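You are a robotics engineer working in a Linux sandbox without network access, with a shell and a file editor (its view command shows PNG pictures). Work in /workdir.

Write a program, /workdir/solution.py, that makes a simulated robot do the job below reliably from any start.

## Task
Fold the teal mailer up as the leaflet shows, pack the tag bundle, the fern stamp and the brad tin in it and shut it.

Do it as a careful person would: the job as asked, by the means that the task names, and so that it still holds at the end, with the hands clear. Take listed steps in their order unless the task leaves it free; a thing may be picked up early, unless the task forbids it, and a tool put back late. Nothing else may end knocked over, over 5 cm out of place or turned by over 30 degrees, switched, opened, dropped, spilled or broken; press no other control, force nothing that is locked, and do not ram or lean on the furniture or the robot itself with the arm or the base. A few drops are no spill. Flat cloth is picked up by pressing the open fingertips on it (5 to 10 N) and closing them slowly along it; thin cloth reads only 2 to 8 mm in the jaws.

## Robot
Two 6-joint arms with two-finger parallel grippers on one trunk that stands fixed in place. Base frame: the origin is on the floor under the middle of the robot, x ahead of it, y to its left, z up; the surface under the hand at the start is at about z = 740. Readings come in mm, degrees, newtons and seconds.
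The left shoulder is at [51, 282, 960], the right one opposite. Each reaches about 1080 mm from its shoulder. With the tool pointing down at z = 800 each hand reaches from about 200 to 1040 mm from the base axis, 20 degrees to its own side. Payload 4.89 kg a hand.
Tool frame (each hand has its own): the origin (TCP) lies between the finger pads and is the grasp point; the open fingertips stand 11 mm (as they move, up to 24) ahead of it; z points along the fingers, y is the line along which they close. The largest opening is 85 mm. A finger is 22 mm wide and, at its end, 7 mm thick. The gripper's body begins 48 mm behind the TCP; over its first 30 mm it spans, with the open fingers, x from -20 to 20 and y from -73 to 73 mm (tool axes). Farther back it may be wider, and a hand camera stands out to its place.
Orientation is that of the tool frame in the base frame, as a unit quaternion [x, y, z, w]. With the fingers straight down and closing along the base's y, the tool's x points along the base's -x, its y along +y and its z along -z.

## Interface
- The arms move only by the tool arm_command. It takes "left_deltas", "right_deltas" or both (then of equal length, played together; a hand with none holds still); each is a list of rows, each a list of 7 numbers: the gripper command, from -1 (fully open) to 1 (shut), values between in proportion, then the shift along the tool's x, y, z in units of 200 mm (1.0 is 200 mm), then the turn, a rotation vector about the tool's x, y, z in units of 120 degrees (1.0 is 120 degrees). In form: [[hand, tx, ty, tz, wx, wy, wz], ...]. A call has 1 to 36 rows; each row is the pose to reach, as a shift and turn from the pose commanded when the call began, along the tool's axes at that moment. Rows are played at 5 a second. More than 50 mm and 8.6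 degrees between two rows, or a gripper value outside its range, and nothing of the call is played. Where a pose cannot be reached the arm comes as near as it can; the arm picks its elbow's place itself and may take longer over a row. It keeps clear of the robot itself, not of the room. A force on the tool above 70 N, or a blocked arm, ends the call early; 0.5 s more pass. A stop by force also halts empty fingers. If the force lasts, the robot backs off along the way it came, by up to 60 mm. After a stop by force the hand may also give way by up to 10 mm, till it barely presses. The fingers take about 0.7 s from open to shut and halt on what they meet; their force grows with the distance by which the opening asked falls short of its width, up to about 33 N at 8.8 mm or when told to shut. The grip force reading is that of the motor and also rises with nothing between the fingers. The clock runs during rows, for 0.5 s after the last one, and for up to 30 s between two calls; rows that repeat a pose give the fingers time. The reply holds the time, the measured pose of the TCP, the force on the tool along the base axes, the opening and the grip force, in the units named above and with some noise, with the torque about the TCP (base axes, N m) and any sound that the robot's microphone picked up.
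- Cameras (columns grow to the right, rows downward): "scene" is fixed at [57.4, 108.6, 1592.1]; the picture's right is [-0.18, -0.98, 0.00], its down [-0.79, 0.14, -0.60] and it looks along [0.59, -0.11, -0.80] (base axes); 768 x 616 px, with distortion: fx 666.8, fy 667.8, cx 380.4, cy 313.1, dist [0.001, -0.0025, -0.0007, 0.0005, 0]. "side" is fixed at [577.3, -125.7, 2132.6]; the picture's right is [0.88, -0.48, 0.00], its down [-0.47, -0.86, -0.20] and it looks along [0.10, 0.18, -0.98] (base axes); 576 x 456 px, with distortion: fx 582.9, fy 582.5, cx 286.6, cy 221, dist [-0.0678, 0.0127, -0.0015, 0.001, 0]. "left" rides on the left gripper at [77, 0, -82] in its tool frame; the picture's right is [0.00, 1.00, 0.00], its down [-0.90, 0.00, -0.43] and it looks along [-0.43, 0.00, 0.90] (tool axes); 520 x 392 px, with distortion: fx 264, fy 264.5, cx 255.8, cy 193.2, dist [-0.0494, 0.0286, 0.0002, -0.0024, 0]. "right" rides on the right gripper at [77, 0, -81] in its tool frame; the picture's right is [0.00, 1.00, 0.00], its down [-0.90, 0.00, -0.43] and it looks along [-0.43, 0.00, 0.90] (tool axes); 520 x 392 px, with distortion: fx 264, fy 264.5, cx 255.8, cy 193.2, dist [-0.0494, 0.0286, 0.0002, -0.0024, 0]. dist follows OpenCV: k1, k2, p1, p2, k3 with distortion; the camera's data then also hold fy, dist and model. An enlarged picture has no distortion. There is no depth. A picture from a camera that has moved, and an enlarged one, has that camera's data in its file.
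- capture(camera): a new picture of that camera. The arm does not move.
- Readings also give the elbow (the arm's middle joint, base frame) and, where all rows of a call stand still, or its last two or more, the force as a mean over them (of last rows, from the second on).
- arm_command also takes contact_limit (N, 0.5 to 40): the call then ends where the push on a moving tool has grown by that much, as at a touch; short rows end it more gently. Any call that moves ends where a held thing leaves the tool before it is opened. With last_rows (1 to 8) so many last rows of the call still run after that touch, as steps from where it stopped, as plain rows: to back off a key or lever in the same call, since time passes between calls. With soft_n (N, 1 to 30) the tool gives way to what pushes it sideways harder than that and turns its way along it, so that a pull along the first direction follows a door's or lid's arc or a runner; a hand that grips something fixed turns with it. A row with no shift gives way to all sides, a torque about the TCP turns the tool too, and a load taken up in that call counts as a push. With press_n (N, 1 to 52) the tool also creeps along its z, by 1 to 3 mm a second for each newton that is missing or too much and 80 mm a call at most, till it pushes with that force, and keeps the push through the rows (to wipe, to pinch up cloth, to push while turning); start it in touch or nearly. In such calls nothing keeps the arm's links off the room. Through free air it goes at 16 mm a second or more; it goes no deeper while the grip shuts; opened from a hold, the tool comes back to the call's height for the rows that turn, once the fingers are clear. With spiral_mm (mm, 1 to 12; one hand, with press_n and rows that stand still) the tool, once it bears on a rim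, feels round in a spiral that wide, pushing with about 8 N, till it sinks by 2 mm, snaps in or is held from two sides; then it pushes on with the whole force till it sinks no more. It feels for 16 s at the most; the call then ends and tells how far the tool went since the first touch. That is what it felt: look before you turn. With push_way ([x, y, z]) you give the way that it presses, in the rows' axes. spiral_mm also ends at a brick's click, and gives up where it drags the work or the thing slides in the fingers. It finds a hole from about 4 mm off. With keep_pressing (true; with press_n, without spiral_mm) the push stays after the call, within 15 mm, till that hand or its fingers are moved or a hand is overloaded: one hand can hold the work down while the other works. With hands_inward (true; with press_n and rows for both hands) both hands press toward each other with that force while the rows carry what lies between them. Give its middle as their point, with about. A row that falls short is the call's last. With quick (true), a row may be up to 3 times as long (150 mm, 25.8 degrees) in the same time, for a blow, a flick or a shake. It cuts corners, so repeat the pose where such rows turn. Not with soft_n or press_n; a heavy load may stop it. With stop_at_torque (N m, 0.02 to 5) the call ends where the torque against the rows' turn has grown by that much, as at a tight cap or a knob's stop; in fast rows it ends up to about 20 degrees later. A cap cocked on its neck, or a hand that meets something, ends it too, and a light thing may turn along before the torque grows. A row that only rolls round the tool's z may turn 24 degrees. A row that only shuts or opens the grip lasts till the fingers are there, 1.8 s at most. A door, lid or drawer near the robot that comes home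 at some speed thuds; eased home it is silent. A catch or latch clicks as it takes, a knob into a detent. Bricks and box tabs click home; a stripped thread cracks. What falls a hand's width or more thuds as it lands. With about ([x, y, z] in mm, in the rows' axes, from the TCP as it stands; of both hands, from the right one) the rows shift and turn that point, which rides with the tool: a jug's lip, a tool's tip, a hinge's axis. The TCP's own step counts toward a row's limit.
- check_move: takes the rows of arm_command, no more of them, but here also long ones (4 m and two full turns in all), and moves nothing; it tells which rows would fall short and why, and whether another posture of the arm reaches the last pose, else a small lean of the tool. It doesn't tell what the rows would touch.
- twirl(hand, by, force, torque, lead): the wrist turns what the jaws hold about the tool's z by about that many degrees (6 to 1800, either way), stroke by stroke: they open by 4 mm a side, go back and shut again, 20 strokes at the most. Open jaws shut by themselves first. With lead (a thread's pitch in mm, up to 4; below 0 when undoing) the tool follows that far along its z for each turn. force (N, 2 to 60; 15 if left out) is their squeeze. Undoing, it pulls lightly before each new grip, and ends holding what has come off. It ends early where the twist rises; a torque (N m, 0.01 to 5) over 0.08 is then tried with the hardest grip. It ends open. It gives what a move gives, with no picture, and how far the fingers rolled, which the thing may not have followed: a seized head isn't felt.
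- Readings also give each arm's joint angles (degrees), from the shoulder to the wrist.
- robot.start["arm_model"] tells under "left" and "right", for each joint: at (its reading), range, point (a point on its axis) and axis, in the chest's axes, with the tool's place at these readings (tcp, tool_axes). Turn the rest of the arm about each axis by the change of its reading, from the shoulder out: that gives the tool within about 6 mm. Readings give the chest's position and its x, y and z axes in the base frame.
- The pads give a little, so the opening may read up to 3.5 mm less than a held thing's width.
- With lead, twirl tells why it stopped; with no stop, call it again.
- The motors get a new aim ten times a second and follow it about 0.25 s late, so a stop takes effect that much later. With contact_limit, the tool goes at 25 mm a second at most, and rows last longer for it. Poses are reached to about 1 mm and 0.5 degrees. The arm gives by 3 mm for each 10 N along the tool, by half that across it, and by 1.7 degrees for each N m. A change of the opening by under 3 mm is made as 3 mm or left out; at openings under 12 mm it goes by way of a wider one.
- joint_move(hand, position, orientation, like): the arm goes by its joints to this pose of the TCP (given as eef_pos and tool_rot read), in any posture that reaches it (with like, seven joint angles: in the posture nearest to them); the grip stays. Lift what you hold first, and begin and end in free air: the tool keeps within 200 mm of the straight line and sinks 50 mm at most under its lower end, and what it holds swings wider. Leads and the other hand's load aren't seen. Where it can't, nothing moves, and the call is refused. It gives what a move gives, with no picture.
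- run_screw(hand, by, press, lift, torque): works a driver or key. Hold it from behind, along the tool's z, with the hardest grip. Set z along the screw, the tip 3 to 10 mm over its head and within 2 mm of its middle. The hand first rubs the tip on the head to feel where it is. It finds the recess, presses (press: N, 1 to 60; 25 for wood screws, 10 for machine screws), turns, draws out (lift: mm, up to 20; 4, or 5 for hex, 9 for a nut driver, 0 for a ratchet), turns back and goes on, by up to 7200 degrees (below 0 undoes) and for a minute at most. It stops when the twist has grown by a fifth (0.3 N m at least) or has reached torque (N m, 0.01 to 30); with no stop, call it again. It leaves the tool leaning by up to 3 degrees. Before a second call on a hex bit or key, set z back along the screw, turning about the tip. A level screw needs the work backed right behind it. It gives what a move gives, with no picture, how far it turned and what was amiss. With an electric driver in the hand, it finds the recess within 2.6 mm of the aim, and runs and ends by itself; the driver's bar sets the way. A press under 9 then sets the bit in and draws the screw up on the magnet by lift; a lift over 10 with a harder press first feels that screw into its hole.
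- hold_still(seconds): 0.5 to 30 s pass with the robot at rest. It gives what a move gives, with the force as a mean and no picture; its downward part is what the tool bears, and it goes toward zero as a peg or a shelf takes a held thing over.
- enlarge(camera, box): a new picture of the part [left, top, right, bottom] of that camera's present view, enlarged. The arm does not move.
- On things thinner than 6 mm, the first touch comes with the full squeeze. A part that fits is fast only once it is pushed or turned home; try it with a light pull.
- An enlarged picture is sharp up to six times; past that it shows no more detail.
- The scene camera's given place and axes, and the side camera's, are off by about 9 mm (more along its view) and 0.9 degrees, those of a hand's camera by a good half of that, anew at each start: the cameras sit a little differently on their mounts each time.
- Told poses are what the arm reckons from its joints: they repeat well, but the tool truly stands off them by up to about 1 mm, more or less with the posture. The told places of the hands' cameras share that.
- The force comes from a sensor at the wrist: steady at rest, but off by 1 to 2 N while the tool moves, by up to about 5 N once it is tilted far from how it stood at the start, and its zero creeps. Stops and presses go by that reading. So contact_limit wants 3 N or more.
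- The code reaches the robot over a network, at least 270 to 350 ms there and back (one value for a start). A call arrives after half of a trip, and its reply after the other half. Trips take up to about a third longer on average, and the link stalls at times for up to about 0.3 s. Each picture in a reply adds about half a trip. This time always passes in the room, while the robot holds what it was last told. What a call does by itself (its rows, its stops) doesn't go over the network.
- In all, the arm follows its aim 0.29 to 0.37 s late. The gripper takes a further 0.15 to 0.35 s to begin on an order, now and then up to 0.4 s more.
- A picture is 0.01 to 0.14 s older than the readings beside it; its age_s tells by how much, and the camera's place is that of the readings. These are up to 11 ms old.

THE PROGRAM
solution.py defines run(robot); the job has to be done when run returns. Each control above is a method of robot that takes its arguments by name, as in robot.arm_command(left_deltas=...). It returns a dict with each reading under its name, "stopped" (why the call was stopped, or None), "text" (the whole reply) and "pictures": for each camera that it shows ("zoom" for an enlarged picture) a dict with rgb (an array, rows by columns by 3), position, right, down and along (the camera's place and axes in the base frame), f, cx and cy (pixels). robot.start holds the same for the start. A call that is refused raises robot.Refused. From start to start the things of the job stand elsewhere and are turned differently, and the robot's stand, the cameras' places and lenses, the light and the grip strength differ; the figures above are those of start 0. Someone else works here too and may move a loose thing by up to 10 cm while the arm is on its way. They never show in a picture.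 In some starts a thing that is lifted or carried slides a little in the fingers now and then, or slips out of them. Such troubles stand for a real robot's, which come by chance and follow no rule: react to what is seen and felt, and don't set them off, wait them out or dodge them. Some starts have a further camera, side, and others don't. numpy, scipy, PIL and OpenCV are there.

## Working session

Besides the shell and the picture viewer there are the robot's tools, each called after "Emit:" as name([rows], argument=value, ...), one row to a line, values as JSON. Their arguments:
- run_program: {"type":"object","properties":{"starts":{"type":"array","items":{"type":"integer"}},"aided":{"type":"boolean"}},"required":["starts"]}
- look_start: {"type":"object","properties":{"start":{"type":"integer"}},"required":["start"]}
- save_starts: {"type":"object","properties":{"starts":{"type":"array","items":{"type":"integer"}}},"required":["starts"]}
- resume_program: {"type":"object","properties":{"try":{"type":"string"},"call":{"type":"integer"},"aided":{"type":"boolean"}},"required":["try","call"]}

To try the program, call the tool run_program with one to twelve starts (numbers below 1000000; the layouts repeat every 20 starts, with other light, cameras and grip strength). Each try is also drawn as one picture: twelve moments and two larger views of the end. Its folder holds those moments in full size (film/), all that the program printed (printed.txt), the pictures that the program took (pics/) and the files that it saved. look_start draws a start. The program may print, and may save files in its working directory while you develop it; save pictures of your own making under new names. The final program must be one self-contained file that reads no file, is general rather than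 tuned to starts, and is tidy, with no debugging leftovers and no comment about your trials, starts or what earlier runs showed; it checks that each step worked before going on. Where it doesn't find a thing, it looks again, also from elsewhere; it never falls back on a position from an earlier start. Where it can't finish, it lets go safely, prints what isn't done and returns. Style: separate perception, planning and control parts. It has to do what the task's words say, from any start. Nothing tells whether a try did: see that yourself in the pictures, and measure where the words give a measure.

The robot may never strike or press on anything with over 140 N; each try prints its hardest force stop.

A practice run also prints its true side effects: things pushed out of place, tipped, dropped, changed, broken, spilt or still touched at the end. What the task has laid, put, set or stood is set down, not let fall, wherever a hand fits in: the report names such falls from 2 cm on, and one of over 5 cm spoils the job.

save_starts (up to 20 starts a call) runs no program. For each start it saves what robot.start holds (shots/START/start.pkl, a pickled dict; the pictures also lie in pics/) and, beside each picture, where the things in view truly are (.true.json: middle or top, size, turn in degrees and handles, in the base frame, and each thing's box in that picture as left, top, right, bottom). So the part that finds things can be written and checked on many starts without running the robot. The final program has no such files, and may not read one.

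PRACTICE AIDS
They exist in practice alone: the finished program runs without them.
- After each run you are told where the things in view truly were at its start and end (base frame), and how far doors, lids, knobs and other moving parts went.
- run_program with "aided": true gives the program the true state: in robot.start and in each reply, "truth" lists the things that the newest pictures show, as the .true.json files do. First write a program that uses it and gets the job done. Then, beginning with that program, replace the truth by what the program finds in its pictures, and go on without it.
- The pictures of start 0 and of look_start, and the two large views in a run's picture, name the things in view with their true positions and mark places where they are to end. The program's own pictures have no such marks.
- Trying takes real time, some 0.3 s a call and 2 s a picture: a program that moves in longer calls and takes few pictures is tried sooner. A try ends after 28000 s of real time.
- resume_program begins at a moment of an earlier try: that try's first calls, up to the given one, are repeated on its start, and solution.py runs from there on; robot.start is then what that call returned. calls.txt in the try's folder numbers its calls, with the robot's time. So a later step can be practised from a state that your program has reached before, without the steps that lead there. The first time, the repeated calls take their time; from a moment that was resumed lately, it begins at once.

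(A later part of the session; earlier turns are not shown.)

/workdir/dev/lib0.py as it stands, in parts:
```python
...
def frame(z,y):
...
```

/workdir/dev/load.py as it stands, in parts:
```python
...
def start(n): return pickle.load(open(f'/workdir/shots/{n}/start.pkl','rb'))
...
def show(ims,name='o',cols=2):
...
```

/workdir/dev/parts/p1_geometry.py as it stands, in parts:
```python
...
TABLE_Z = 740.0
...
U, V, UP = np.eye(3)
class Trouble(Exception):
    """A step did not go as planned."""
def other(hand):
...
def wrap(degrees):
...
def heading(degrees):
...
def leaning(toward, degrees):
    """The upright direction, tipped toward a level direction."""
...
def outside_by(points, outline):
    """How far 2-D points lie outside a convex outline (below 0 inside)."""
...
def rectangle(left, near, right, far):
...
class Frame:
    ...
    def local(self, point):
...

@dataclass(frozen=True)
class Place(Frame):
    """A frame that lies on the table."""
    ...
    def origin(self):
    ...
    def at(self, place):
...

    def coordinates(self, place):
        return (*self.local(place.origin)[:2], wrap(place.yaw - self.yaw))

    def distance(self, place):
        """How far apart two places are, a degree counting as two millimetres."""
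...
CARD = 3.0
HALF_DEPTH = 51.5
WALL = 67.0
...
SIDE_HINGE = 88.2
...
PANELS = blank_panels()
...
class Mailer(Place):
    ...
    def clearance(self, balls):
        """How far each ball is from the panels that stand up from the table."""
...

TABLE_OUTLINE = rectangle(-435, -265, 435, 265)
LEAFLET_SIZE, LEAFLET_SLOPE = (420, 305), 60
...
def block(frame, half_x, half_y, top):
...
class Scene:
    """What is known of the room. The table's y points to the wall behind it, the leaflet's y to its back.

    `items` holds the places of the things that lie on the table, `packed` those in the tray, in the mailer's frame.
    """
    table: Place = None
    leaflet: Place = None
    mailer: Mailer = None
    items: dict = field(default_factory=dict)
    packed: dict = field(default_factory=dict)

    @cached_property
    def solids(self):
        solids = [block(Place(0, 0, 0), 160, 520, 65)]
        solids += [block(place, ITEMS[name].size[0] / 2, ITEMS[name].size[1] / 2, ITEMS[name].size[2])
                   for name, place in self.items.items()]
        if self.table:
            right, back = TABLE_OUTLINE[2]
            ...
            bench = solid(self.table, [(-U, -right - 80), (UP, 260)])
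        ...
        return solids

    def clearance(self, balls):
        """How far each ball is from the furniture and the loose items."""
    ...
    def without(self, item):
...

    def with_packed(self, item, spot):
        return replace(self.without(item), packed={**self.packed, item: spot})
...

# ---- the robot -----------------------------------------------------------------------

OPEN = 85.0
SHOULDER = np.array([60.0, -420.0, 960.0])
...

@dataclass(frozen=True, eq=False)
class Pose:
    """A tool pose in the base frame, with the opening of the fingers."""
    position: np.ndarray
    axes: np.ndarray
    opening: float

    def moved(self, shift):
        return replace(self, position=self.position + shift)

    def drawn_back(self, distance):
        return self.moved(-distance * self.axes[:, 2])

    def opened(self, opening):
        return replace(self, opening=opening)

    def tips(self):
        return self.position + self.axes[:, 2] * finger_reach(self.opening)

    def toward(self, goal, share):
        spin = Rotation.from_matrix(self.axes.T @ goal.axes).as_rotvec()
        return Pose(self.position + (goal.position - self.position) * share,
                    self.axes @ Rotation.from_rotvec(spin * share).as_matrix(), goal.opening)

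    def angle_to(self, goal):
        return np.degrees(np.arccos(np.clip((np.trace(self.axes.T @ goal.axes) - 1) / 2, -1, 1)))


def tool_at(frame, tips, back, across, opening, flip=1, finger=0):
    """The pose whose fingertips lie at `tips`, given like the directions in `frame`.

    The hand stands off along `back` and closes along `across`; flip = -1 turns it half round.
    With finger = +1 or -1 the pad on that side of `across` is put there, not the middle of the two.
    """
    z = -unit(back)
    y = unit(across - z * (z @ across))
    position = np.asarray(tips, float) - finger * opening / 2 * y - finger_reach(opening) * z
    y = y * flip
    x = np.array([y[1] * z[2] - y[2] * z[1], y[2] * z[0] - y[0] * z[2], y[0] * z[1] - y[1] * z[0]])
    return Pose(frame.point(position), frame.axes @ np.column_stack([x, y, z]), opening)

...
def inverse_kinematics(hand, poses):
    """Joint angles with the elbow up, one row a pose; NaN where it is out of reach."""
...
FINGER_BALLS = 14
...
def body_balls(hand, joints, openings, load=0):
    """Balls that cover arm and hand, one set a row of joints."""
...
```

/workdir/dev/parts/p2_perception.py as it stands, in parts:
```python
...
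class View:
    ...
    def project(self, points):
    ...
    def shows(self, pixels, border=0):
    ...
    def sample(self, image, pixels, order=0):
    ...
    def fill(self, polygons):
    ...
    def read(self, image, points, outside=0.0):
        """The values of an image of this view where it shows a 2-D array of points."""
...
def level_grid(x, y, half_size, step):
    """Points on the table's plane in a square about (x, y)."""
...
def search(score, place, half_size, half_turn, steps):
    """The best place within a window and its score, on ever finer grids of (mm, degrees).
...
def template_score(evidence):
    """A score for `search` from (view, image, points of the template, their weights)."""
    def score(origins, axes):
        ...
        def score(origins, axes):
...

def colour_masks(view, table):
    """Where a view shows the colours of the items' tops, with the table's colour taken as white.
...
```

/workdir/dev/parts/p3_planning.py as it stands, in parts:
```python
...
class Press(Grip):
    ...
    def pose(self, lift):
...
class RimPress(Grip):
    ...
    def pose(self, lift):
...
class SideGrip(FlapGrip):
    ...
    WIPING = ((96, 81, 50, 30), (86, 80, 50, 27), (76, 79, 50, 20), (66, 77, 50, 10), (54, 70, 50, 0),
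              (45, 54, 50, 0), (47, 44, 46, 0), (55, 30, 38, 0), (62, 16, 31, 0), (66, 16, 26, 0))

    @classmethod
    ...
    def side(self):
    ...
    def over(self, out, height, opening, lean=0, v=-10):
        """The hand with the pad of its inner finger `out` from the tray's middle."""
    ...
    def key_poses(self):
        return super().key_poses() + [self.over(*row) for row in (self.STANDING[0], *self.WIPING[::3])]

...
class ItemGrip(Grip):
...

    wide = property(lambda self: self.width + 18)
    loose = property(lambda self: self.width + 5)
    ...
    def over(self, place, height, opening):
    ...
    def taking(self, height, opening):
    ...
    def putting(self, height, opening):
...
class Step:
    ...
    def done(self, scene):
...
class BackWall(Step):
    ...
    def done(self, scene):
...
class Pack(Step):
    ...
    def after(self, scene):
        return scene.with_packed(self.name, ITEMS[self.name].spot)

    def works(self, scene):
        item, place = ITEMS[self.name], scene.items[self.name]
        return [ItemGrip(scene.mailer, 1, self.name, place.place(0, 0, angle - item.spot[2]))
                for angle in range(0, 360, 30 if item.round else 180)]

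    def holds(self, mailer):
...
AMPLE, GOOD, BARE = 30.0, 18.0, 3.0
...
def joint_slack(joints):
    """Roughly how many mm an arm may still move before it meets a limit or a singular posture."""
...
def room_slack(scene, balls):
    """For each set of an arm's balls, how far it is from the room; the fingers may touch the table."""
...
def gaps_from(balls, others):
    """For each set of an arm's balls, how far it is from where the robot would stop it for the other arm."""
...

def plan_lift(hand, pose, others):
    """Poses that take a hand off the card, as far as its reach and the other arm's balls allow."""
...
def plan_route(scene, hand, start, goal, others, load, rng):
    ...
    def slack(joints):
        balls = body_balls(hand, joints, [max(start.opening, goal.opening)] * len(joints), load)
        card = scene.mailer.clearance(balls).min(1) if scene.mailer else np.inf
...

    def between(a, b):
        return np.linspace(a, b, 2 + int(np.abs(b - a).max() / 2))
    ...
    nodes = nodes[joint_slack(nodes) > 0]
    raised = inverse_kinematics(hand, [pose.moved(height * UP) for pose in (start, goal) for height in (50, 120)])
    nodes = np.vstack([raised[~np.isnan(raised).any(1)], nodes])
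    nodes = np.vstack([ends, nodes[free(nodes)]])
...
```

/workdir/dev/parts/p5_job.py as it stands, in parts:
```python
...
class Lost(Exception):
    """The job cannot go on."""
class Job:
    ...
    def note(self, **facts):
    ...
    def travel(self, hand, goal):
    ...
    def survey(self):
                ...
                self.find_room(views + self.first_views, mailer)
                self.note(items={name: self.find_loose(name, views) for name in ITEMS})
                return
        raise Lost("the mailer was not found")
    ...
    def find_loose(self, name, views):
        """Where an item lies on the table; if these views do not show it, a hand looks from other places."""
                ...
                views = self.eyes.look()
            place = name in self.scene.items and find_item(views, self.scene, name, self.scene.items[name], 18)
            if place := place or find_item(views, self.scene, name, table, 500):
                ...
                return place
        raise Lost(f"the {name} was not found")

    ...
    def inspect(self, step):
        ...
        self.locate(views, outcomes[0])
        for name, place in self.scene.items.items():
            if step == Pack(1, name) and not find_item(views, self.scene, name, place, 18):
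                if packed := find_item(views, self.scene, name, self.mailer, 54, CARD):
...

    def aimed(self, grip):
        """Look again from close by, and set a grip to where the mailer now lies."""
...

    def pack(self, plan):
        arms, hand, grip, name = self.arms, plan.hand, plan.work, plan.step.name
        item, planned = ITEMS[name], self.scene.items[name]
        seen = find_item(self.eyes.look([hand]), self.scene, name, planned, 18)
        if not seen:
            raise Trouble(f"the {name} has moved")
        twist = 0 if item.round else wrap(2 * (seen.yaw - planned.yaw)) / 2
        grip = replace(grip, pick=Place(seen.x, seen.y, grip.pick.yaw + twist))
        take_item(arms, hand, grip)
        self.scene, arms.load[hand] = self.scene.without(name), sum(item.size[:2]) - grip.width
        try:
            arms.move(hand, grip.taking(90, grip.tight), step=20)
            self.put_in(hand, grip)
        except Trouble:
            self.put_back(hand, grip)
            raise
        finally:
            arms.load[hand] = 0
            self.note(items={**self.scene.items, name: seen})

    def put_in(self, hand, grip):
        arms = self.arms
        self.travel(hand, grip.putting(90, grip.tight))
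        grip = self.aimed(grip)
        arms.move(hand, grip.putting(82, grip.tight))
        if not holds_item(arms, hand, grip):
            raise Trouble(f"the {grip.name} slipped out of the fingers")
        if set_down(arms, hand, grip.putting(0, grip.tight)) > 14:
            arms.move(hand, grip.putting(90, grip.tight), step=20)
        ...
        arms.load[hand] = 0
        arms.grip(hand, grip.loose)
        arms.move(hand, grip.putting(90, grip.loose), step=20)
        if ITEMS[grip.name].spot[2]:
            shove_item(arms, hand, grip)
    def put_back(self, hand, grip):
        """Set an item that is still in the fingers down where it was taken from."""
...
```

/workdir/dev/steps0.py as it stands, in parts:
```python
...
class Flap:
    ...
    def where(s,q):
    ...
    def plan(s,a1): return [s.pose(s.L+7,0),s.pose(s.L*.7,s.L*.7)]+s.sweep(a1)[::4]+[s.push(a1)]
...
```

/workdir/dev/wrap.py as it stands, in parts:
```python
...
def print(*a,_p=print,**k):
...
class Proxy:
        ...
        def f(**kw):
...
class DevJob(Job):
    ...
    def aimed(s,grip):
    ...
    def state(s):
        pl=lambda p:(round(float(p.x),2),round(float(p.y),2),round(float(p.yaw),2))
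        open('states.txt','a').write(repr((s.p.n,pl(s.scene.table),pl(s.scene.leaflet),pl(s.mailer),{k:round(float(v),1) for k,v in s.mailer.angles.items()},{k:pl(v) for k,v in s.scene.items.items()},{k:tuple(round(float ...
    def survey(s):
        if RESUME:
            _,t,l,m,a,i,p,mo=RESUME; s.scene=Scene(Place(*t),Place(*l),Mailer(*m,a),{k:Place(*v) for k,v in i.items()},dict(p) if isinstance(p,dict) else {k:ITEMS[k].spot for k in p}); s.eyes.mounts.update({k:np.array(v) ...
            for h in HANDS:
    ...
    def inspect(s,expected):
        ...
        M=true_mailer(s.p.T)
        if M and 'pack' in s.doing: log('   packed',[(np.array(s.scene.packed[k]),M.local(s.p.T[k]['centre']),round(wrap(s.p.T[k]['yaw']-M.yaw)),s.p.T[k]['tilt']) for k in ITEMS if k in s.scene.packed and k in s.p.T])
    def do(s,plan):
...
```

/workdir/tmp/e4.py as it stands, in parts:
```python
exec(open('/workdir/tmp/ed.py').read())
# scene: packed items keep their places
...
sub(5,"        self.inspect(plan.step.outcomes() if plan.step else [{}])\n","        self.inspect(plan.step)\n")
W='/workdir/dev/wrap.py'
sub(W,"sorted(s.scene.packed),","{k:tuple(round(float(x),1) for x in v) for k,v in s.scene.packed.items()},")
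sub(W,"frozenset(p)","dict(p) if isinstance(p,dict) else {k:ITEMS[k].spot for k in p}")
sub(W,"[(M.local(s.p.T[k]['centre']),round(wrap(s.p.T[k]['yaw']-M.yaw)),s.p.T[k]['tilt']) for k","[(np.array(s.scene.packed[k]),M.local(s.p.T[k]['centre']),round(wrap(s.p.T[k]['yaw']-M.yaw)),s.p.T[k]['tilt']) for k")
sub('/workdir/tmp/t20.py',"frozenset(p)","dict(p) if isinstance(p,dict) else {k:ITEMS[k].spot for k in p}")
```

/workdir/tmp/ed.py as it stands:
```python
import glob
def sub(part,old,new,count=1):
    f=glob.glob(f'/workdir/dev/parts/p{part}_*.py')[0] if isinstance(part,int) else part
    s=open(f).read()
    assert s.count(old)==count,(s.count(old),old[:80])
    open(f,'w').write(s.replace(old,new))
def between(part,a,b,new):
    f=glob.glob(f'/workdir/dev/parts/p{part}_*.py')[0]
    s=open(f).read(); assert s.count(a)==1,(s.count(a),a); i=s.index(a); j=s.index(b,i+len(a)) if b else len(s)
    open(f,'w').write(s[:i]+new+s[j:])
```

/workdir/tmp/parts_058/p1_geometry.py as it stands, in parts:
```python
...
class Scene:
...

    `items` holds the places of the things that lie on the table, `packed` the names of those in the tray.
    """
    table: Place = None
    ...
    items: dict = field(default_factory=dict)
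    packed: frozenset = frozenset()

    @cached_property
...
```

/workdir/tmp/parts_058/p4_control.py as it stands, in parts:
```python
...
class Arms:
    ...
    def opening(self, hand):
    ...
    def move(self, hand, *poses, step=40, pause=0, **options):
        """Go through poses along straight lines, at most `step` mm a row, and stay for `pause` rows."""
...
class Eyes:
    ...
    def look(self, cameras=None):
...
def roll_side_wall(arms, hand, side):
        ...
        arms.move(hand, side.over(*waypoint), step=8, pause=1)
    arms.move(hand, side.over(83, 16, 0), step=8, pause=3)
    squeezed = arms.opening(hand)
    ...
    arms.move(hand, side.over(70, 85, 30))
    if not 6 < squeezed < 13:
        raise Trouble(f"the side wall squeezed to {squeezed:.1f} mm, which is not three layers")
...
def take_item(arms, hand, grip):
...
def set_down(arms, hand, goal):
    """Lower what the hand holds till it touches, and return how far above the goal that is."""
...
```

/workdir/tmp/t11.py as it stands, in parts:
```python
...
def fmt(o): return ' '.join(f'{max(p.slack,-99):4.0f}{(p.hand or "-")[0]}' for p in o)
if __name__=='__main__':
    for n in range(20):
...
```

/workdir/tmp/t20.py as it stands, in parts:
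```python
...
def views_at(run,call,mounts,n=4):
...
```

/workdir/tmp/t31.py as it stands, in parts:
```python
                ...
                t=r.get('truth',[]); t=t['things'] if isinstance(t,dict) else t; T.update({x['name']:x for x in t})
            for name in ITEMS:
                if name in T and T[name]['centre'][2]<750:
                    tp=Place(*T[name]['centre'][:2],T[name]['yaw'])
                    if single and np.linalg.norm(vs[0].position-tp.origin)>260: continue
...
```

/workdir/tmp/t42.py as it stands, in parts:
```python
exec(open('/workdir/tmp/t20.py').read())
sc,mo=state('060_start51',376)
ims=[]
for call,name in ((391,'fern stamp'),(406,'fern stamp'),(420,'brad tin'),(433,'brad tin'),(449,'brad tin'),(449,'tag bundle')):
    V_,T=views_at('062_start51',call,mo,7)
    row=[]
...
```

```bash
cd /workdir; cat > tmp/e5.py <<'E'
exec(open('/workdir/tmp/ed.py').read())
between(1,'@dataclass(frozen=True)\nclass Item:','TABLE_OUTLINE = ','''@dataclass(frozen=True, eq=False)
class Face:
    """One way for a thing to lie: its size then, and the coloured patches of its top.

    `mark` is where along the thing its most striking patch lies.
    """
    size: tuple
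    patches: list
    round: bool = False
    mark: float = 0.0


@dataclass(frozen=True)
class Lying(Place):
    """Where a thing lies, and with which face up."""
    face: Face

    def corners(self, grown=0.0):
        return self.point((np.array(self.face.size) + grown) * list(itertools.product((-0.5, 0.5), (-0.5, 0.5), (0, 1))))


@dataclass(frozen=True)
class Item:
    """A thing to pack: the ways it may lie, the usual one first, its place in the tray and the hand's lean there."""
    faces: list
    spot: tuple
    lean: float


def disc(radius):
    return [radius * heading(angle)[:2] for angle in range(0, 360, 20)]


def banded(half_width, taper=0):
    """The tag bundle's patches."""
    tip = [(-34, half_width), (-45, half_width - taper), (-45, taper - half_width), (-34, -half_width)]
    return [("buff", tip + [(-7, -half_width), (-7, half_width)]), ("pink", rectangle(-7, -half_width, 27, half_width)),
            ("buff", rectangle(27, -half_width, 45, half_width))]


def edge_up(length, height):
    """The stamp with the edges of its block and its rubber up."""
    return Face((length, 17, height), [("buff", rectangle(-length / 2, -8.5, length / 2, 4.5)),
                                       ("red", rectangle(-length / 2, 4.5, length / 2, 8.5))])


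ITEMS = {
    "tag bundle": Item([Face((90, 44, 16), banded(22, 10), mark=10), Face((90, 16, 44), banded(8), mark=10)],
                       spot=(14, 2, 90), lean=12),
    "fern stamp": Item([*(Face((46, 32, 17), [(colour, rectangle(-23, -16, 23, 16))]) for colour in ("buff", "red")),
                        edge_up(46, 32), edge_up(32, 46)], spot=(-15, -23, 0), lean=3),
    "brad tin": Item([Face((44, 44, 16), [("purple", disc(19.5))], round=True),
                      Face((44, 44, 16), [("plain", disc(18))], round=True)], spot=(-15, 22, 0), lean=20),
}

''')
sub(1,"""    `items` holds the places of the things that lie on the table, `packed` those in the tray, in the mailer's frame.
""","""    `items` holds the places of the things that lie on the table, `packed` the names of those in the tray.
""")
sub(1,"    packed: dict = field(default_factory=dict)\n","    packed: frozenset = frozenset()\n")
between(1,"    def with_packed(self","\n\n# ---- the robot",'''    def with_item(self, item, place):
        return replace(self, items={**self.items, item: place}, packed=self.packed - {item})

    def with_packed(self, item):
        return replace(self.without(item), packed=self.packed | {item})
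''')
sub(1,"""    def coordinates(self, place):
        return (*self.local(place.origin)[:2], wrap(place.yaw - self.yaw))

""","")
sub(1,"""        solids += [block(place, ITEMS[name].size[0] / 2, ITEMS[name].size[1] / 2, ITEMS[name].size[2])
                   for name, place in self.items.items()]
""","""        solids += [block(item, *np.multiply(item.face.size, (0.5, 0.5, 1))) for item in self.items.values()]
""")
between(2,"def colour_masks(view, table):",None,'''def colour_masks(view, table, near):
    """Where a view shows the colours of the items' tops, with the table's colour taken as white.

    Only brightness tells a top from the sides under it, so there is one set of masks for each depth of shade.
    The tin's bare bottom has the table's colour; it shows as a plain patch within a rim.
    """
    ground = level_grid(table.x, table.y, 500, 10)
    pixels = view.project(ground[outside_by(table.local(ground)[:, :2], TABLE_OUTLINE) < -10])
    pixels = pixels[view.shows(pixels) & ~view.sample(view.hidden | view.teal, pixels)].astype(int)
    colours = view.rgb[pixels[:, 1], pixels[:, 0]] if len(pixels) > 20 else np.full((1, 3), np.inf)
    white = np.median(colours[colours[:, 2] >= np.median(colours[:, 2])], axis=0)
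    red, green, blue = cv2.split(cv2.GaussianBlur(view.rgb / white.astype(np.float32), (0, 0), 0.7))
    hues = {"buff": ((blue < 0.87 * green) & (red > 0.95 * green) & (red < 1.33 * green), 0.5),
            "pink": ((red > 1.33 * green) & (blue > 0.85 * green) & (blue < 1.25 * green), 0.33),
            "red": ((red > 1.7 * green) & (blue < 1.1 * green), 0.2),
            "purple": ((blue > 1.22 * green) & (red > 1.1 * green), 0.2)}
    brightness = np.log(view.rgb.mean(-1) + 20)
    rims = np.hypot(*np.gradient(cv2.GaussianBlur(brightness, (0, 0), 1.2) - cv2.GaussianBlur(brightness, (0, 0), 5)))
    spread = 1 + 2 * int(2.5 * view.focal[0] / np.linalg.norm(view.position - near.origin))
    rims = cv2.dilate((rims > 0.012).view(np.uint8), np.ones((spread, spread), np.uint8)) > 0
    plain = ~(rims | view.teal | hues["red"][0] | hues["pink"][0] | hues["purple"][0]) | view.hidden
    return [{"plain": plain, **{colour: hue & (green > light * least) for colour, (hue, least) in hues.items()}}
            for light in (1.0, 0.75, 0.55)]


def item_template(face, spacing, height):
    """For each patch its colour, points on and around it, and weights: 1 in all on the patches, -1 around them."""
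    patches = []
    for colour, outline in face.patches:
        low, high = np.min(outline, axis=0) - 6, np.max(outline, axis=0) + 6
        counts = np.round((high - low) / spacing).astype(int)
        points = low + (np.indices(counts).reshape(2, -1).T + 0.5) / counts * (high - low)
        points = points[outside_by(points, outline) < 6]
        patches.append((colour, np.column_stack([points, np.full(len(points), height + face.size[2])]),
                        np.clip(-outside_by(points, outline) * 2 / spacing, -1, 1)))
    weights = np.concatenate([weights for _, _, weights in patches])
    on, around = weights[weights > 0].sum(), -weights[weights < 0].sum()
    return [(colour, points, weights / np.where(weights > 0, on, around)) for colour, points, weights in patches]


class ItemFinder:
    """Finds items in the parts of some views that `sights` leaves free, on something of a given height."""

    def __init__(self, views, sights, table, near, height):
        self.views, self.near, self.height = views, near, height
        self.masks = [[{colour: np.where(sight, mask, colour == "plain").astype(np.float32)
                        for colour, mask in shade.items()} for shade in colour_masks(view, table, near)]
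                      for view, sight in zip(views, sights)]

    def likeness(self, face, spacing, shades=slice(None)):
        """A function that tells for each view how well it shows a face at a set of places."""
        template = item_template(face, spacing, self.height)
        scores = [[template_score([(view, shade[colour], points, weights) for colour, points, weights in template])
                   for shade in masks[shades]] for view, masks in zip(self.views, self.masks)]
        return lambda *places: np.array([np.max([score(*places) for score in view], axis=0) for view in scores])

    def match(self, face, half_size):
        """The best place for a face, and its likeness there in each view."""
        coarse, fine = self.likeness(face, 7, slice(1, 2) if half_size > 150 else slice(None)), self.likeness(face, 2.5)
        half_turn = 0 if face.round else 180
        place = search(lambda *places: (coarse(*places) ** 3).sum(0), Lying(0, 0, 0, face).at(self.near),
                       half_size, half_turn, [(6, 15)])[0]
        guesses = [place, place.at(place.place(2 * face.mark, 0, 180))] if face.mark else [place]
        place = max((search(lambda *places: fine(*places).sum(0), guess, 6, half_turn / 15, [(2, 4), (0.5, 1)])
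                     for guess in guesses), key=lambda found: found[1])[0]
        return place, fine(place.origin[None], place.axes)[:, 0]

    def find(self, faces, half_size):
        """How and where an item lies within a window, or None."""
        best, most = None, 0.0
        for face in faces:
            place, likeness = self.match(face, half_size)
            ItemFinder.log.append((face, place, likeness))
            if likeness.max() > 0.5 and (likeness ** 2).sum() > most:
                best, most = place, (likeness ** 2).sum()
            if face is faces[0] and np.sum(likeness > 0.65) >= 2:
                break
        return best
    log = []


def table_finder(views, scene, name, near):
    """For an item on the table: the leaflet, the mailer and the other items are left out of sight."""
    top = scene.table.point([(x - 4 * np.sign(x), y - 4 * np.sign(y), 0) for x, y in TABLE_OUTLINE])
    leaflet = scene.leaflet.point([(s * (LEAFLET_SIZE[0] / 2 + 8), -5, 0) + up * leaning(V, 90 - LEAFLET_SLOPE)
                                   for s in SIDES for up in (0, LEAFLET_SIZE[1] + 8)])
    bodies = [leaflet, *(item.corners(5) for item in scene.without(name).items.values())]
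    if scene.packed:
        bodies.append(tray_rim(scene.mailer))
    return ItemFinder(views, [view.fill([top]) & ~view.fill(bodies) for view in views], scene.table, near, 0)


def tray_rim(mailer):
    return mailer.point([(u, v, WALL) for u, v in rectangle(-SIDE_HINGE, -HALF_DEPTH, SIDE_HINGE, HALF_DEPTH)])


def find_near(views, scene, name):
    """An item's place, if it still lies about where it did."""
    last = scene.items[name]
    return table_finder(views, scene, name, last).find([last.face], 18)


def find_on_table(views, scene, name):
    return table_finder(views, scene, name, scene.table).find(ITEMS[name].faces, 500)


def find_in_tray(views, scene, name):
    """An item's place in the tray, apart from the items that were packed before it."""
    found = {}
    for sought in ITEMS:
        bodies = [item.corners(5) + CARD * UP for item in found.values() if item]
        sights = [view.fill([tray_rim(scene.mailer)]) & ~view.fill(bodies) for view in views]
        found[sought] = ItemFinder(views, sights, scene.table, scene.mailer, CARD).find(ITEMS[sought].faces, 66)
        if sought == name:
            return found[name]
''')
# planning
between(3,'@dataclass(frozen=True, eq=False)\nclass ItemGrip(Grip):','    wide = property','''@dataclass(frozen=True, eq=False)
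class ItemGrip(Grip):
    """The hand takes an item leaning as it has to in the tray, where it fits only when closing along u."""
    name: str
    size: tuple
    pick: Place
    clear_of_card = slice(-FINGER_BALLS)

    width = property(lambda self: self.size[1] if ITEMS[self.name].spot[2] else self.size[0])
    length = property(lambda self: sum(self.size[:2]) - self.width)
''')
sub(3,"        return scene.with_packed(self.name, ITEMS[self.name].spot)\n","        return scene.with_packed(self.name)\n")
sub(3,"""        item, place = ITEMS[self.name], scene.items[self.name]
        return [ItemGrip(scene.mailer, 1, self.name, place.place(0, 0, angle - item.spot[2]))
                for angle in range(0, 360, 30 if item.round else 180)]
""","""        item = scene.items[self.name]
        return [ItemGrip(scene.mailer, 1, self.name, item.face.size, item.place(0, 0, angle - ITEMS[self.name].spot[2]))
                for angle in range(0, 360, 30 if item.face.round else 180)]
""")
sub(3,"""              (45, 54, 50, 0), (47, 44, 46, 0), (55, 30, 38, 0), (62, 16, 31, 0), (66, 16, 26, 0))
""","""              (45, 54, 50, 0), (47, 44, 46, 0))
    # The finger rises as it pushes the inner wall home, or the wall's foot would jam on the base.
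    FLATTENING = ((55, 30, 38), (60, 14, 33), (76, 27, 33), (76, 27, 17), (84, 27, 0))
""")
sub(3,"(self.STANDING[0], *self.WIPING[::3])]","(self.STANDING[0], *self.WIPING[::3], self.FLATTENING[1])]")
between(4,"    arms.move(hand, side.over(83, 16, 0), step=8, pause=3)","    if not 6 < squeezed",'''    for _ in range(3):
        for waypoint in side.FLATTENING:
            arms.move(hand, side.over(*waypoint), step=5, pause=2)
        if (squeezed := arms.opening(hand)) < 13:
            break
    arms.move(hand, side.over(70, 27, 30), pause=2)
    arms.move(hand, side.over(70, 85, 30))
''')
sub(3,'''def plan_lift(hand, pose, others):''','''def free_room(scene, hand, joints, opening, load, others):
    """For each row of joints, how far the arm is from the room, the card and the other arm's balls."""
    balls = body_balls(hand, joints, [opening] * len(joints), load)
    card = scene.mailer.clearance(balls).min(1) if scene.mailer else np.inf
    return np.minimum(np.minimum(room_slack(scene, balls), card), gaps_from(balls, others)), balls


def plan_carry(scene, hand, grip, others, rng):
    """A low, level way over the table into the tray, on which a thing that slips does not fall far; or None."""
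    mailer = scene.mailer
    pick, middle = grip.pick.origin, mailer.point((0, -15, 0))
    turns = wrap(mailer.yaw - grip.pick.yaw) + np.array([0, 360, -360])
    vias = scene.table.point(rng.uniform((-405, -235, 0), (405, 235, 0), (200, 3)))
    vias = sorted(vias, key=lambda via: np.linalg.norm(via - pick) + np.linalg.norm(middle - via))
    for via, angle in itertools.product(vias, turns[np.abs(turns) < 270]):
        points = np.vstack([np.linspace(a, b, 2 + int(np.linalg.norm(b - a) / 30))[1:]
                            for a, b in ((pick, via), (via, middle))])
        from_tray = outside_by(mailer.local(points)[:, :2], PANELS["base"].outline)
        heights = np.interp(from_tray - grip.length / 2, (35, 75), (90, 40))
        shares = np.minimum(np.arange(1, len(points) + 1) / max(1, len(points) - 4), 1)
        path = [grip.taking(np.interp(from_tray[0] - grip.length / 2, (35, 75), (90, 40)), grip.tight)]
        path += [grip.over(Place(*point[:2], grip.pick.yaw + share * angle), height, grip.tight)
                 for point, share, height in zip(points, shares, heights)]
        joints = inverse_kinematics(hand, path)
        if np.isnan(joints).any() or np.abs(np.diff(joints[:, 5])).max() > 90 or joint_slack(joints).min() < BARE:
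            continue
        room = free_room(scene, hand, joints, grip.width, grip.length, others)[0]
        if room.min() > min(room[0] - 2, room[-1] - 2, 6):
            return path + [grip.putting(90, grip.tight)]
    return None


def plan_lift(hand, pose, others):''')
between(3,"""        balls = body_balls(hand, joints, [max(start.opening, goal.opening)] * len(joints), load)""","    def between(a, b):",'''        room, balls = free_room(scene, hand, joints, max(start.opening, goal.opening), load, others)
        return np.minimum(room, (balls[..., 2] - balls[..., 3]).min(1) - TABLE_Z - 20)

''')
sub(3,"""    raised = inverse_kinematics(hand, [pose.moved(height * UP) for pose in (start, goal) for height in (50, 120)])
""","""    raised = inverse_kinematics(hand, [clear for pose in (start, goal) for distance in (50, 120, 200)
                                       for clear in (pose.moved(distance * UP), pose.drawn_back(distance))])
""")
# job
between(5,"            place = name in self.scene.items and find_item","        raise Lost(f\"the {name} was not found\")",'''            place = name in self.scene.items and find_near(views, self.scene, name)
            if place := place or find_on_table(views, self.scene, name):
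                self.scene = self.scene.with_item(name, place)
                return
''')
sub(5,"                self.note(items={name: self.find_loose(name, views) for name in ITEMS})\n","                for name in ITEMS:\n                    self.find_loose(name, views)\n")
between(5,"        for name, place in self.scene.items.items():\n            if step ==","    def aimed(self, grip):",'''        if isinstance(step, Pack):
            if find_in_tray(views, self.scene, step.name):
                self.scene = self.scene.with_packed(step.name)
            elif step.done(self.scene) and (place := find_on_table(views, self.scene, step.name)):
                self.scene = self.scene.with_item(step.name, place)
        for name in self.scene.items:
            self.find_loose(name, views)

''')
between(5,"    def pack(self, plan):","        grip = self.aimed(grip)\n        arms.move(hand, grip.putting(82",'''    def pack(self, plan):
        arms, hand, grip, name = self.arms, plan.hand, plan.work, plan.step.name
        seen = find_near(self.eyes.look([hand]), self.scene, name)
        if not seen:
            raise Trouble(f"the {name} has moved")
        twist = 0 if seen.face.round else wrap(2 * (seen.yaw - self.scene.items[name].yaw)) / 2
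        grip = replace(grip, pick=Place(seen.x, seen.y, grip.pick.yaw + twist))
        take_item(arms, hand, grip)
        self.scene, arms.load[hand] = self.scene.without(name), grip.length
        try:
            self.put_in(hand, grip)
        except Trouble:
            self.put_back(hand, grip)
            raise
        finally:
            arms.load[hand] = 0
            if name not in self.scene.packed:
                self.scene = self.scene.with_item(name, seen)

    def put_in(self, hand, grip):
        arms = self.arms
        if carry := plan_carry(self.scene, hand, grip, arms.balls(other(hand)), self.rng):
            arms.move(hand, *carry, step=32, pause=1)
        else:
            arms.move(hand, grip.taking(90, grip.tight), step=20)
            self.travel(hand, grip.putting(90, grip.tight))
''')
sub(5,"""        if set_down(arms, hand, grip.putting(0, grip.tight)) > 14:""","""        if set_down(arms, hand, grip.putting(0, grip.tight)) > 28:""")
sub(5,"""        arms.grip(hand, grip.loose)
""","""        arms.grip(hand, grip.loose)
        self.scene = self.scene.with_packed(grip.name)
""")
W='/workdir/dev/wrap.py'
sub(W,"{k:tuple(round(float(x),1) for x in v) for k,v in s.scene.packed.items()},","sorted(s.scene.packed),")
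sub(W,"dict(p) if isinstance(p,dict) else {k:ITEMS[k].spot for k in p}","frozenset(p)")
sub(W,"[(np.array(s.scene.packed[k]),M.local(","[(M.local(")
sub(W,"{k:pl(v) for k,v in s.scene.items.items()}","{k:(*pl(v),ITEMS[k].faces.index(v.face)) for k,v in s.scene.items.items()}")
sub(W,"{k:Place(*v) for k,v in i.items()}","{k:Lying(*v[:3],ITEMS[k].faces[(*v,0)[3]]) for k,v in i.items()}")
sub('/workdir/tmp/t20.py',"dict(p) if isinstance(p,dict) else {k:ITEMS[k].spot for k in p}","frozenset(p)")
sub('/workdir/tmp/t20.py',"{k:Place(*v) for k,v in i.items()}","{k:Lying(*v[:3],ITEMS[k].faces[(*v,0)[3]]) for k,v in i.items()}")
E
python3 tmp/e5.py; cat tmp/t11.py | head -20
cat > tmp/t43.py <<'E'
exec(open('/workdir/tmp/t20.py').read())
def rep(tag,name,f,T):
    ItemFinder.log.clear(); t=time.time(); p=f(); t=time.time()-t
    e=lambda p:np.hypot(p.x-T[name]['centre'][0],p.y-T[name]['centre'][1])
    print(tag,name,'tilt',T[name]['tilt'],'->',None if p is None else (ITEMS[name].faces.index(p.face),round(e(p),1),round(wrap(p.yaw-T[name]['yaw']))),f'{t:.1f}s',' | '.join(f'{ITEMS[name].faces.index(a)} d={e(b):.0f} {c}' for a,b,c in ItemFinder.log if a in ITEMS[name].faces))
if __name__=='__main__':
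  sc,mo=state('060_start51',376)
  for call,name in ((391,'fern stamp'),(406,'fern stamp'),(420,'brad tin'),(433,'brad tin'),(449,'brad tin'),(449,'fern stamp')):
    V_,T=views_at('062_start51',call,mo,7); V_=V_[-4:]
    s=replace(sc,items={k:Lying(*T[k]['centre'][:2],T[k]['yaw'],ITEMS[k].faces[0]) for k in ITEMS if k!=name and k in T})
    rep(call,name,lambda:find_on_table(V_,s,name),T)
  sc,mo=state('060_start50',458); V_,T=views_at('060_start50',458,mo)
  rep('50','fern stamp',lambda:find_on_table(V_,sc,'fern stamp'),T)
  rep('50 tray','fern stamp',lambda:find_in_tray(V_,sc,'fern stamp'),T)
  rep('50 tray','brad tin',lambda:find_in_tray(V_,sc,'brad tin'),T)
E
python3 tmp/t43.py
```

```text
exec(open('/workdir/dev/load.py').read())
S=pickle.load(open('/workdir/tmp/scenes.pkl','rb'))
def scene_of(n):
    d=S[n]; return Scene(Place(*d['table']),Place(*d['leaflet']),Mailer(*d['mailer']),{k:Place(*p) for k,p in d['items'].items()})
def steps(s): return [FrontWall(),FrontEar(1),FrontEar(-1),BackEar(1),BackEar(-1),BackWall(s),SideWall(-s),*(Pack(name=k) for k in ITEMS),Wing(1),WingCrease(1),Wing(-1),WingCrease(-1),Tuck(),Shut()]
def slacks(sc,s):
    o=[]
    for st in steps(s):
        p=plan_step(sc,st); o.append(p)
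        sc=replace(sc,mailer=sc.mailer.folded(st.result))
        if isinstance(st,Pack): sc=sc.without([st.name])
    return o
def fmt(o): return ' '.join(f'{max(p.slack,-99):4.0f}{(p.hand or "-")[0]}' for p in o)
if __name__=='__main__':
    for n in range(20):
        sc=scene_of(n); t=time.time()
        first=[plan_step(sc,BackEar(s)) for s in SIDES]
        sc=replace(sc,mailer=sc.mailer.at(sc.table.place(280-435,175-265,0)))
        print(f'{n:2d}',fmt(first),'|',fmt(slacks(sc,1)),round(time.time()-t,2))
    sc=scene_of(13); sc=replace(sc,mailer=Mailer(582,137,-46.5))
391 fern stamp tilt 90 -> (2, np.float64(4.4), -180) 29.9s 0 d=6 [0.47 0.53 0.56 0.38] | 1 d=1 [0.19 0.   0.   0.15] | 2 d=4 [0.79 0.76 0.57 0.75] | 3 d=6 [ 0.69  0.56 -0.14  0.58]
406 fern stamp tilt 180 -> (1, np.float64(1.2), -180) 30.5s 0 d=22 [0.02 0.01 0.36 0.01] | 1 d=1 [0.92 0.75 0.89 0.76] | 2 d=38 [0.   0.   0.48 0.01] | 3 d=505 [0.   0.   0.24 0.  ]
420 brad tin tilt 82 -> None 0.7s 0 d=6 [0.   0.02 0.31 0.  ] | 1 d=22 [0.36 0.44 0.03 0.44]
433 brad tin tilt 151 -> (1, np.float64(243.4), 106) 0.7s 0 d=569 [0. 0. 0. 0.] | 1 d=243 [0.   0.39 0.   0.59]
449 brad tin tilt 180 -> (1, np.float64(341.3), 78) 0.6s 0 d=555 [0. 0. 0. 0.] | 1 d=341 [ 0.63  0.23 -0.11  0.12]
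449 fern stamp tilt 180 -> (1, np.float64(1.9), -180) 29.9s 0 d=209 [0.2  0.   0.47 0.  ] | 1 d=2 [0.   0.75 0.89 0.73] | 2 d=208 [0.69 0.   0.51 0.  ] | 3 d=213 [0.7  0.   0.63 0.  ]
50 fern stamp tilt 180 -> (1, np.float64(1.9), -179) 30.2s 0 d=26 [0.   0.   0.38 0.16] | 1 d=2 [0.86 0.   0.84 0.77] | 2 d=286 [0.58 0.   0.   0.  ] | 3 d=266 [0.58 0.   0.   0.  ]
50 tray fern stamp tilt 180 -> None 6.1s 0 d=189 [0.09 0.01 0.   0.03] | 1 d=234 [0. 0. 0. 0.] | 2 d=173 [0.   0.24 0.   0.16] | 3 d=172 [0.15 0.18 0.   0.17]
50 tray brad tin tilt 0 -> None 6.3s 0 d=357 [0. 0. 0. 0.] | 1 d=255 [0.36 0.38 0.18 0.  ]
```

```bash
cd /workdir; cat > tmp/t44.py <<'E'
exec(open('/workdir/tmp/t20.py').read())
sc,mo=state('060_start51',376); name='brad tin'
V_,T=views_at('062_start51',449,mo,7); V_=V_[-4:]
s=replace(sc,items={k:Lying(*T[k]['centre'][:2],T[k]['yaw'],ITEMS[k].faces[0]) for k in ITEMS if k!=name and k in T})
F=table_finder(V_,s,name,s.table); p=Place(*T[name]['centre'][:2],0)
print(F.likeness(ITEMS[name].faces[1],2.5)(p.origin[None],p.axes).T, T[name])
ims=[]
for v,m in zip(V_,F.masks):
    im=np.clip(v.rgb,0,255).astype(np.uint8).copy(); im[m[0]['plain']==0]//=2; im[m[0]['plain']==0,2]=255
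    cv2.polylines(im,[v.project(p.point([(*c,16) for c in disc(18)])).astype(np.int32)],True,(255,0,0),1); ims.append(im)
show(ims)
E
python3 tmp/t44.py
```

```text
[[0.19 0.35 0.53 0.23]] {'name': 'brad tin', 'centre': [700.0, -156.0, 748.0], 'size': [44.0, 44.0, 16.0], 'yaw': -123.0, 'tilt': 180, 'foot_top_z': [740.0, 756.0]}
```

View /workdir/tmp/o.png

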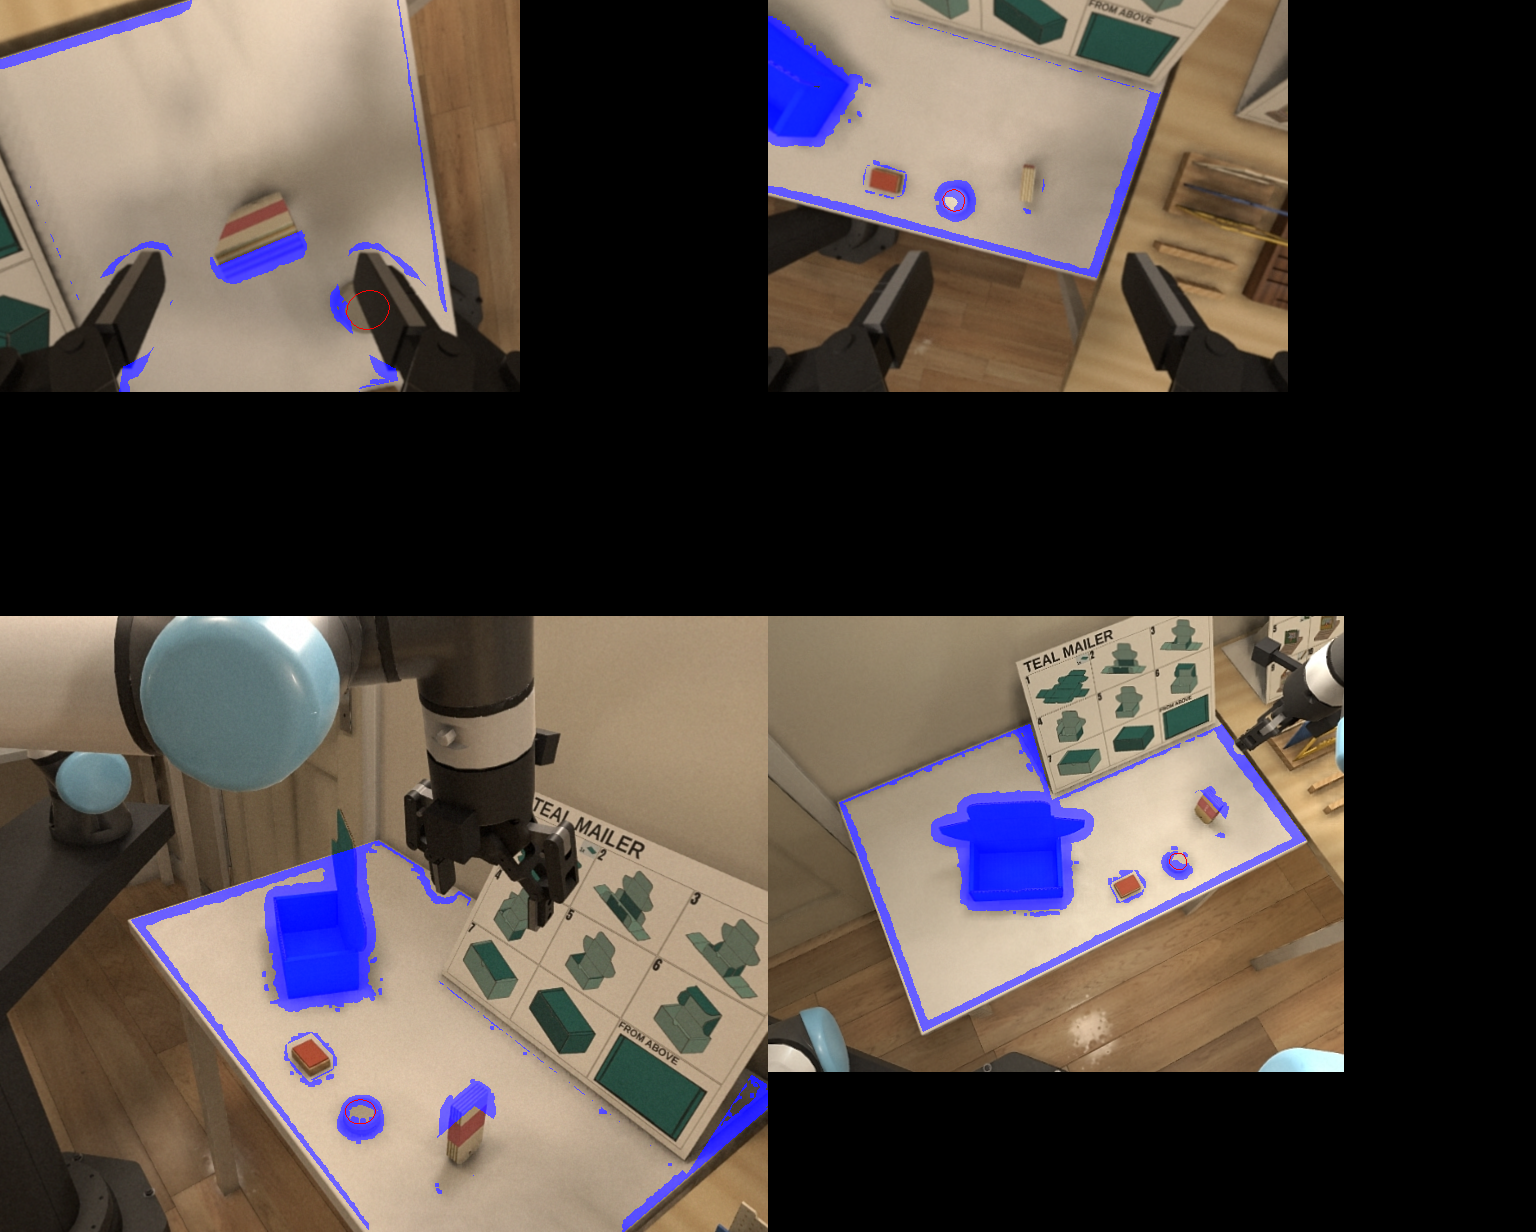

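```bash
cd /workdir; ls dev dev/parts tmp | head -120; wc -l dev/parts/*
```

```text
dev:
build.py
e1.py
e10.py
e11.py
e12.py
e13.py
e14.py
e15.py
e16.py
e17.py
e18.py
e19.py
e2.py
e20.py
e21.py
e22.py
e23.py
e24.py
e25.py
e26.py
e3.py
e4.py
e5.py
e6.py
e7.py
e8.py
e9.py
kin0.py
last.sh
lib0.py
load.py
mk.sh
model0.py
ortho.py
parts
parts_old
steps0.py
steps1.py
steps2.py
steps3.py
wrap.py
x1.py
x2.py
x3.py
x4.py
x5.py

dev/parts:
p1_geometry.py
p2_perception.py
p3_planning.py
p4_control.py
p5_job.py

tmp:
a.txt
b.txt
e1.py
e2.py
e3.py
e4.py
e5.py
ed.py
g.png
leaf.png
log.txt
o.png
parts_043
parts_058
plan_0.txt
plan_10.txt
plan_15.txt
plan_5.txt
probe2.pkl
scenes.pkl
sel.sh
sheet0.png
sheet12.png
sheet18.png
sheet6.png
sides0.png
sides1.png
t.py
t1.py
t10.py
t11.py
t12.py
t13.py
t2.py
t20.py
t21.py
t3.py
t30.py
t31.py
t4.py
t40.py
t41.py
t42.py
t43.py
t44.py
t5.py
t6.py
t7.py
t8.py
t9.py
tables.pkl
  482 dev/parts/p1_geometry.py
  379 dev/parts/p2_perception.py
  759 dev/parts/p3_planning.py
  272 dev/parts/p4_control.py
  300 dev/parts/p5_job.py
 2192 total
```

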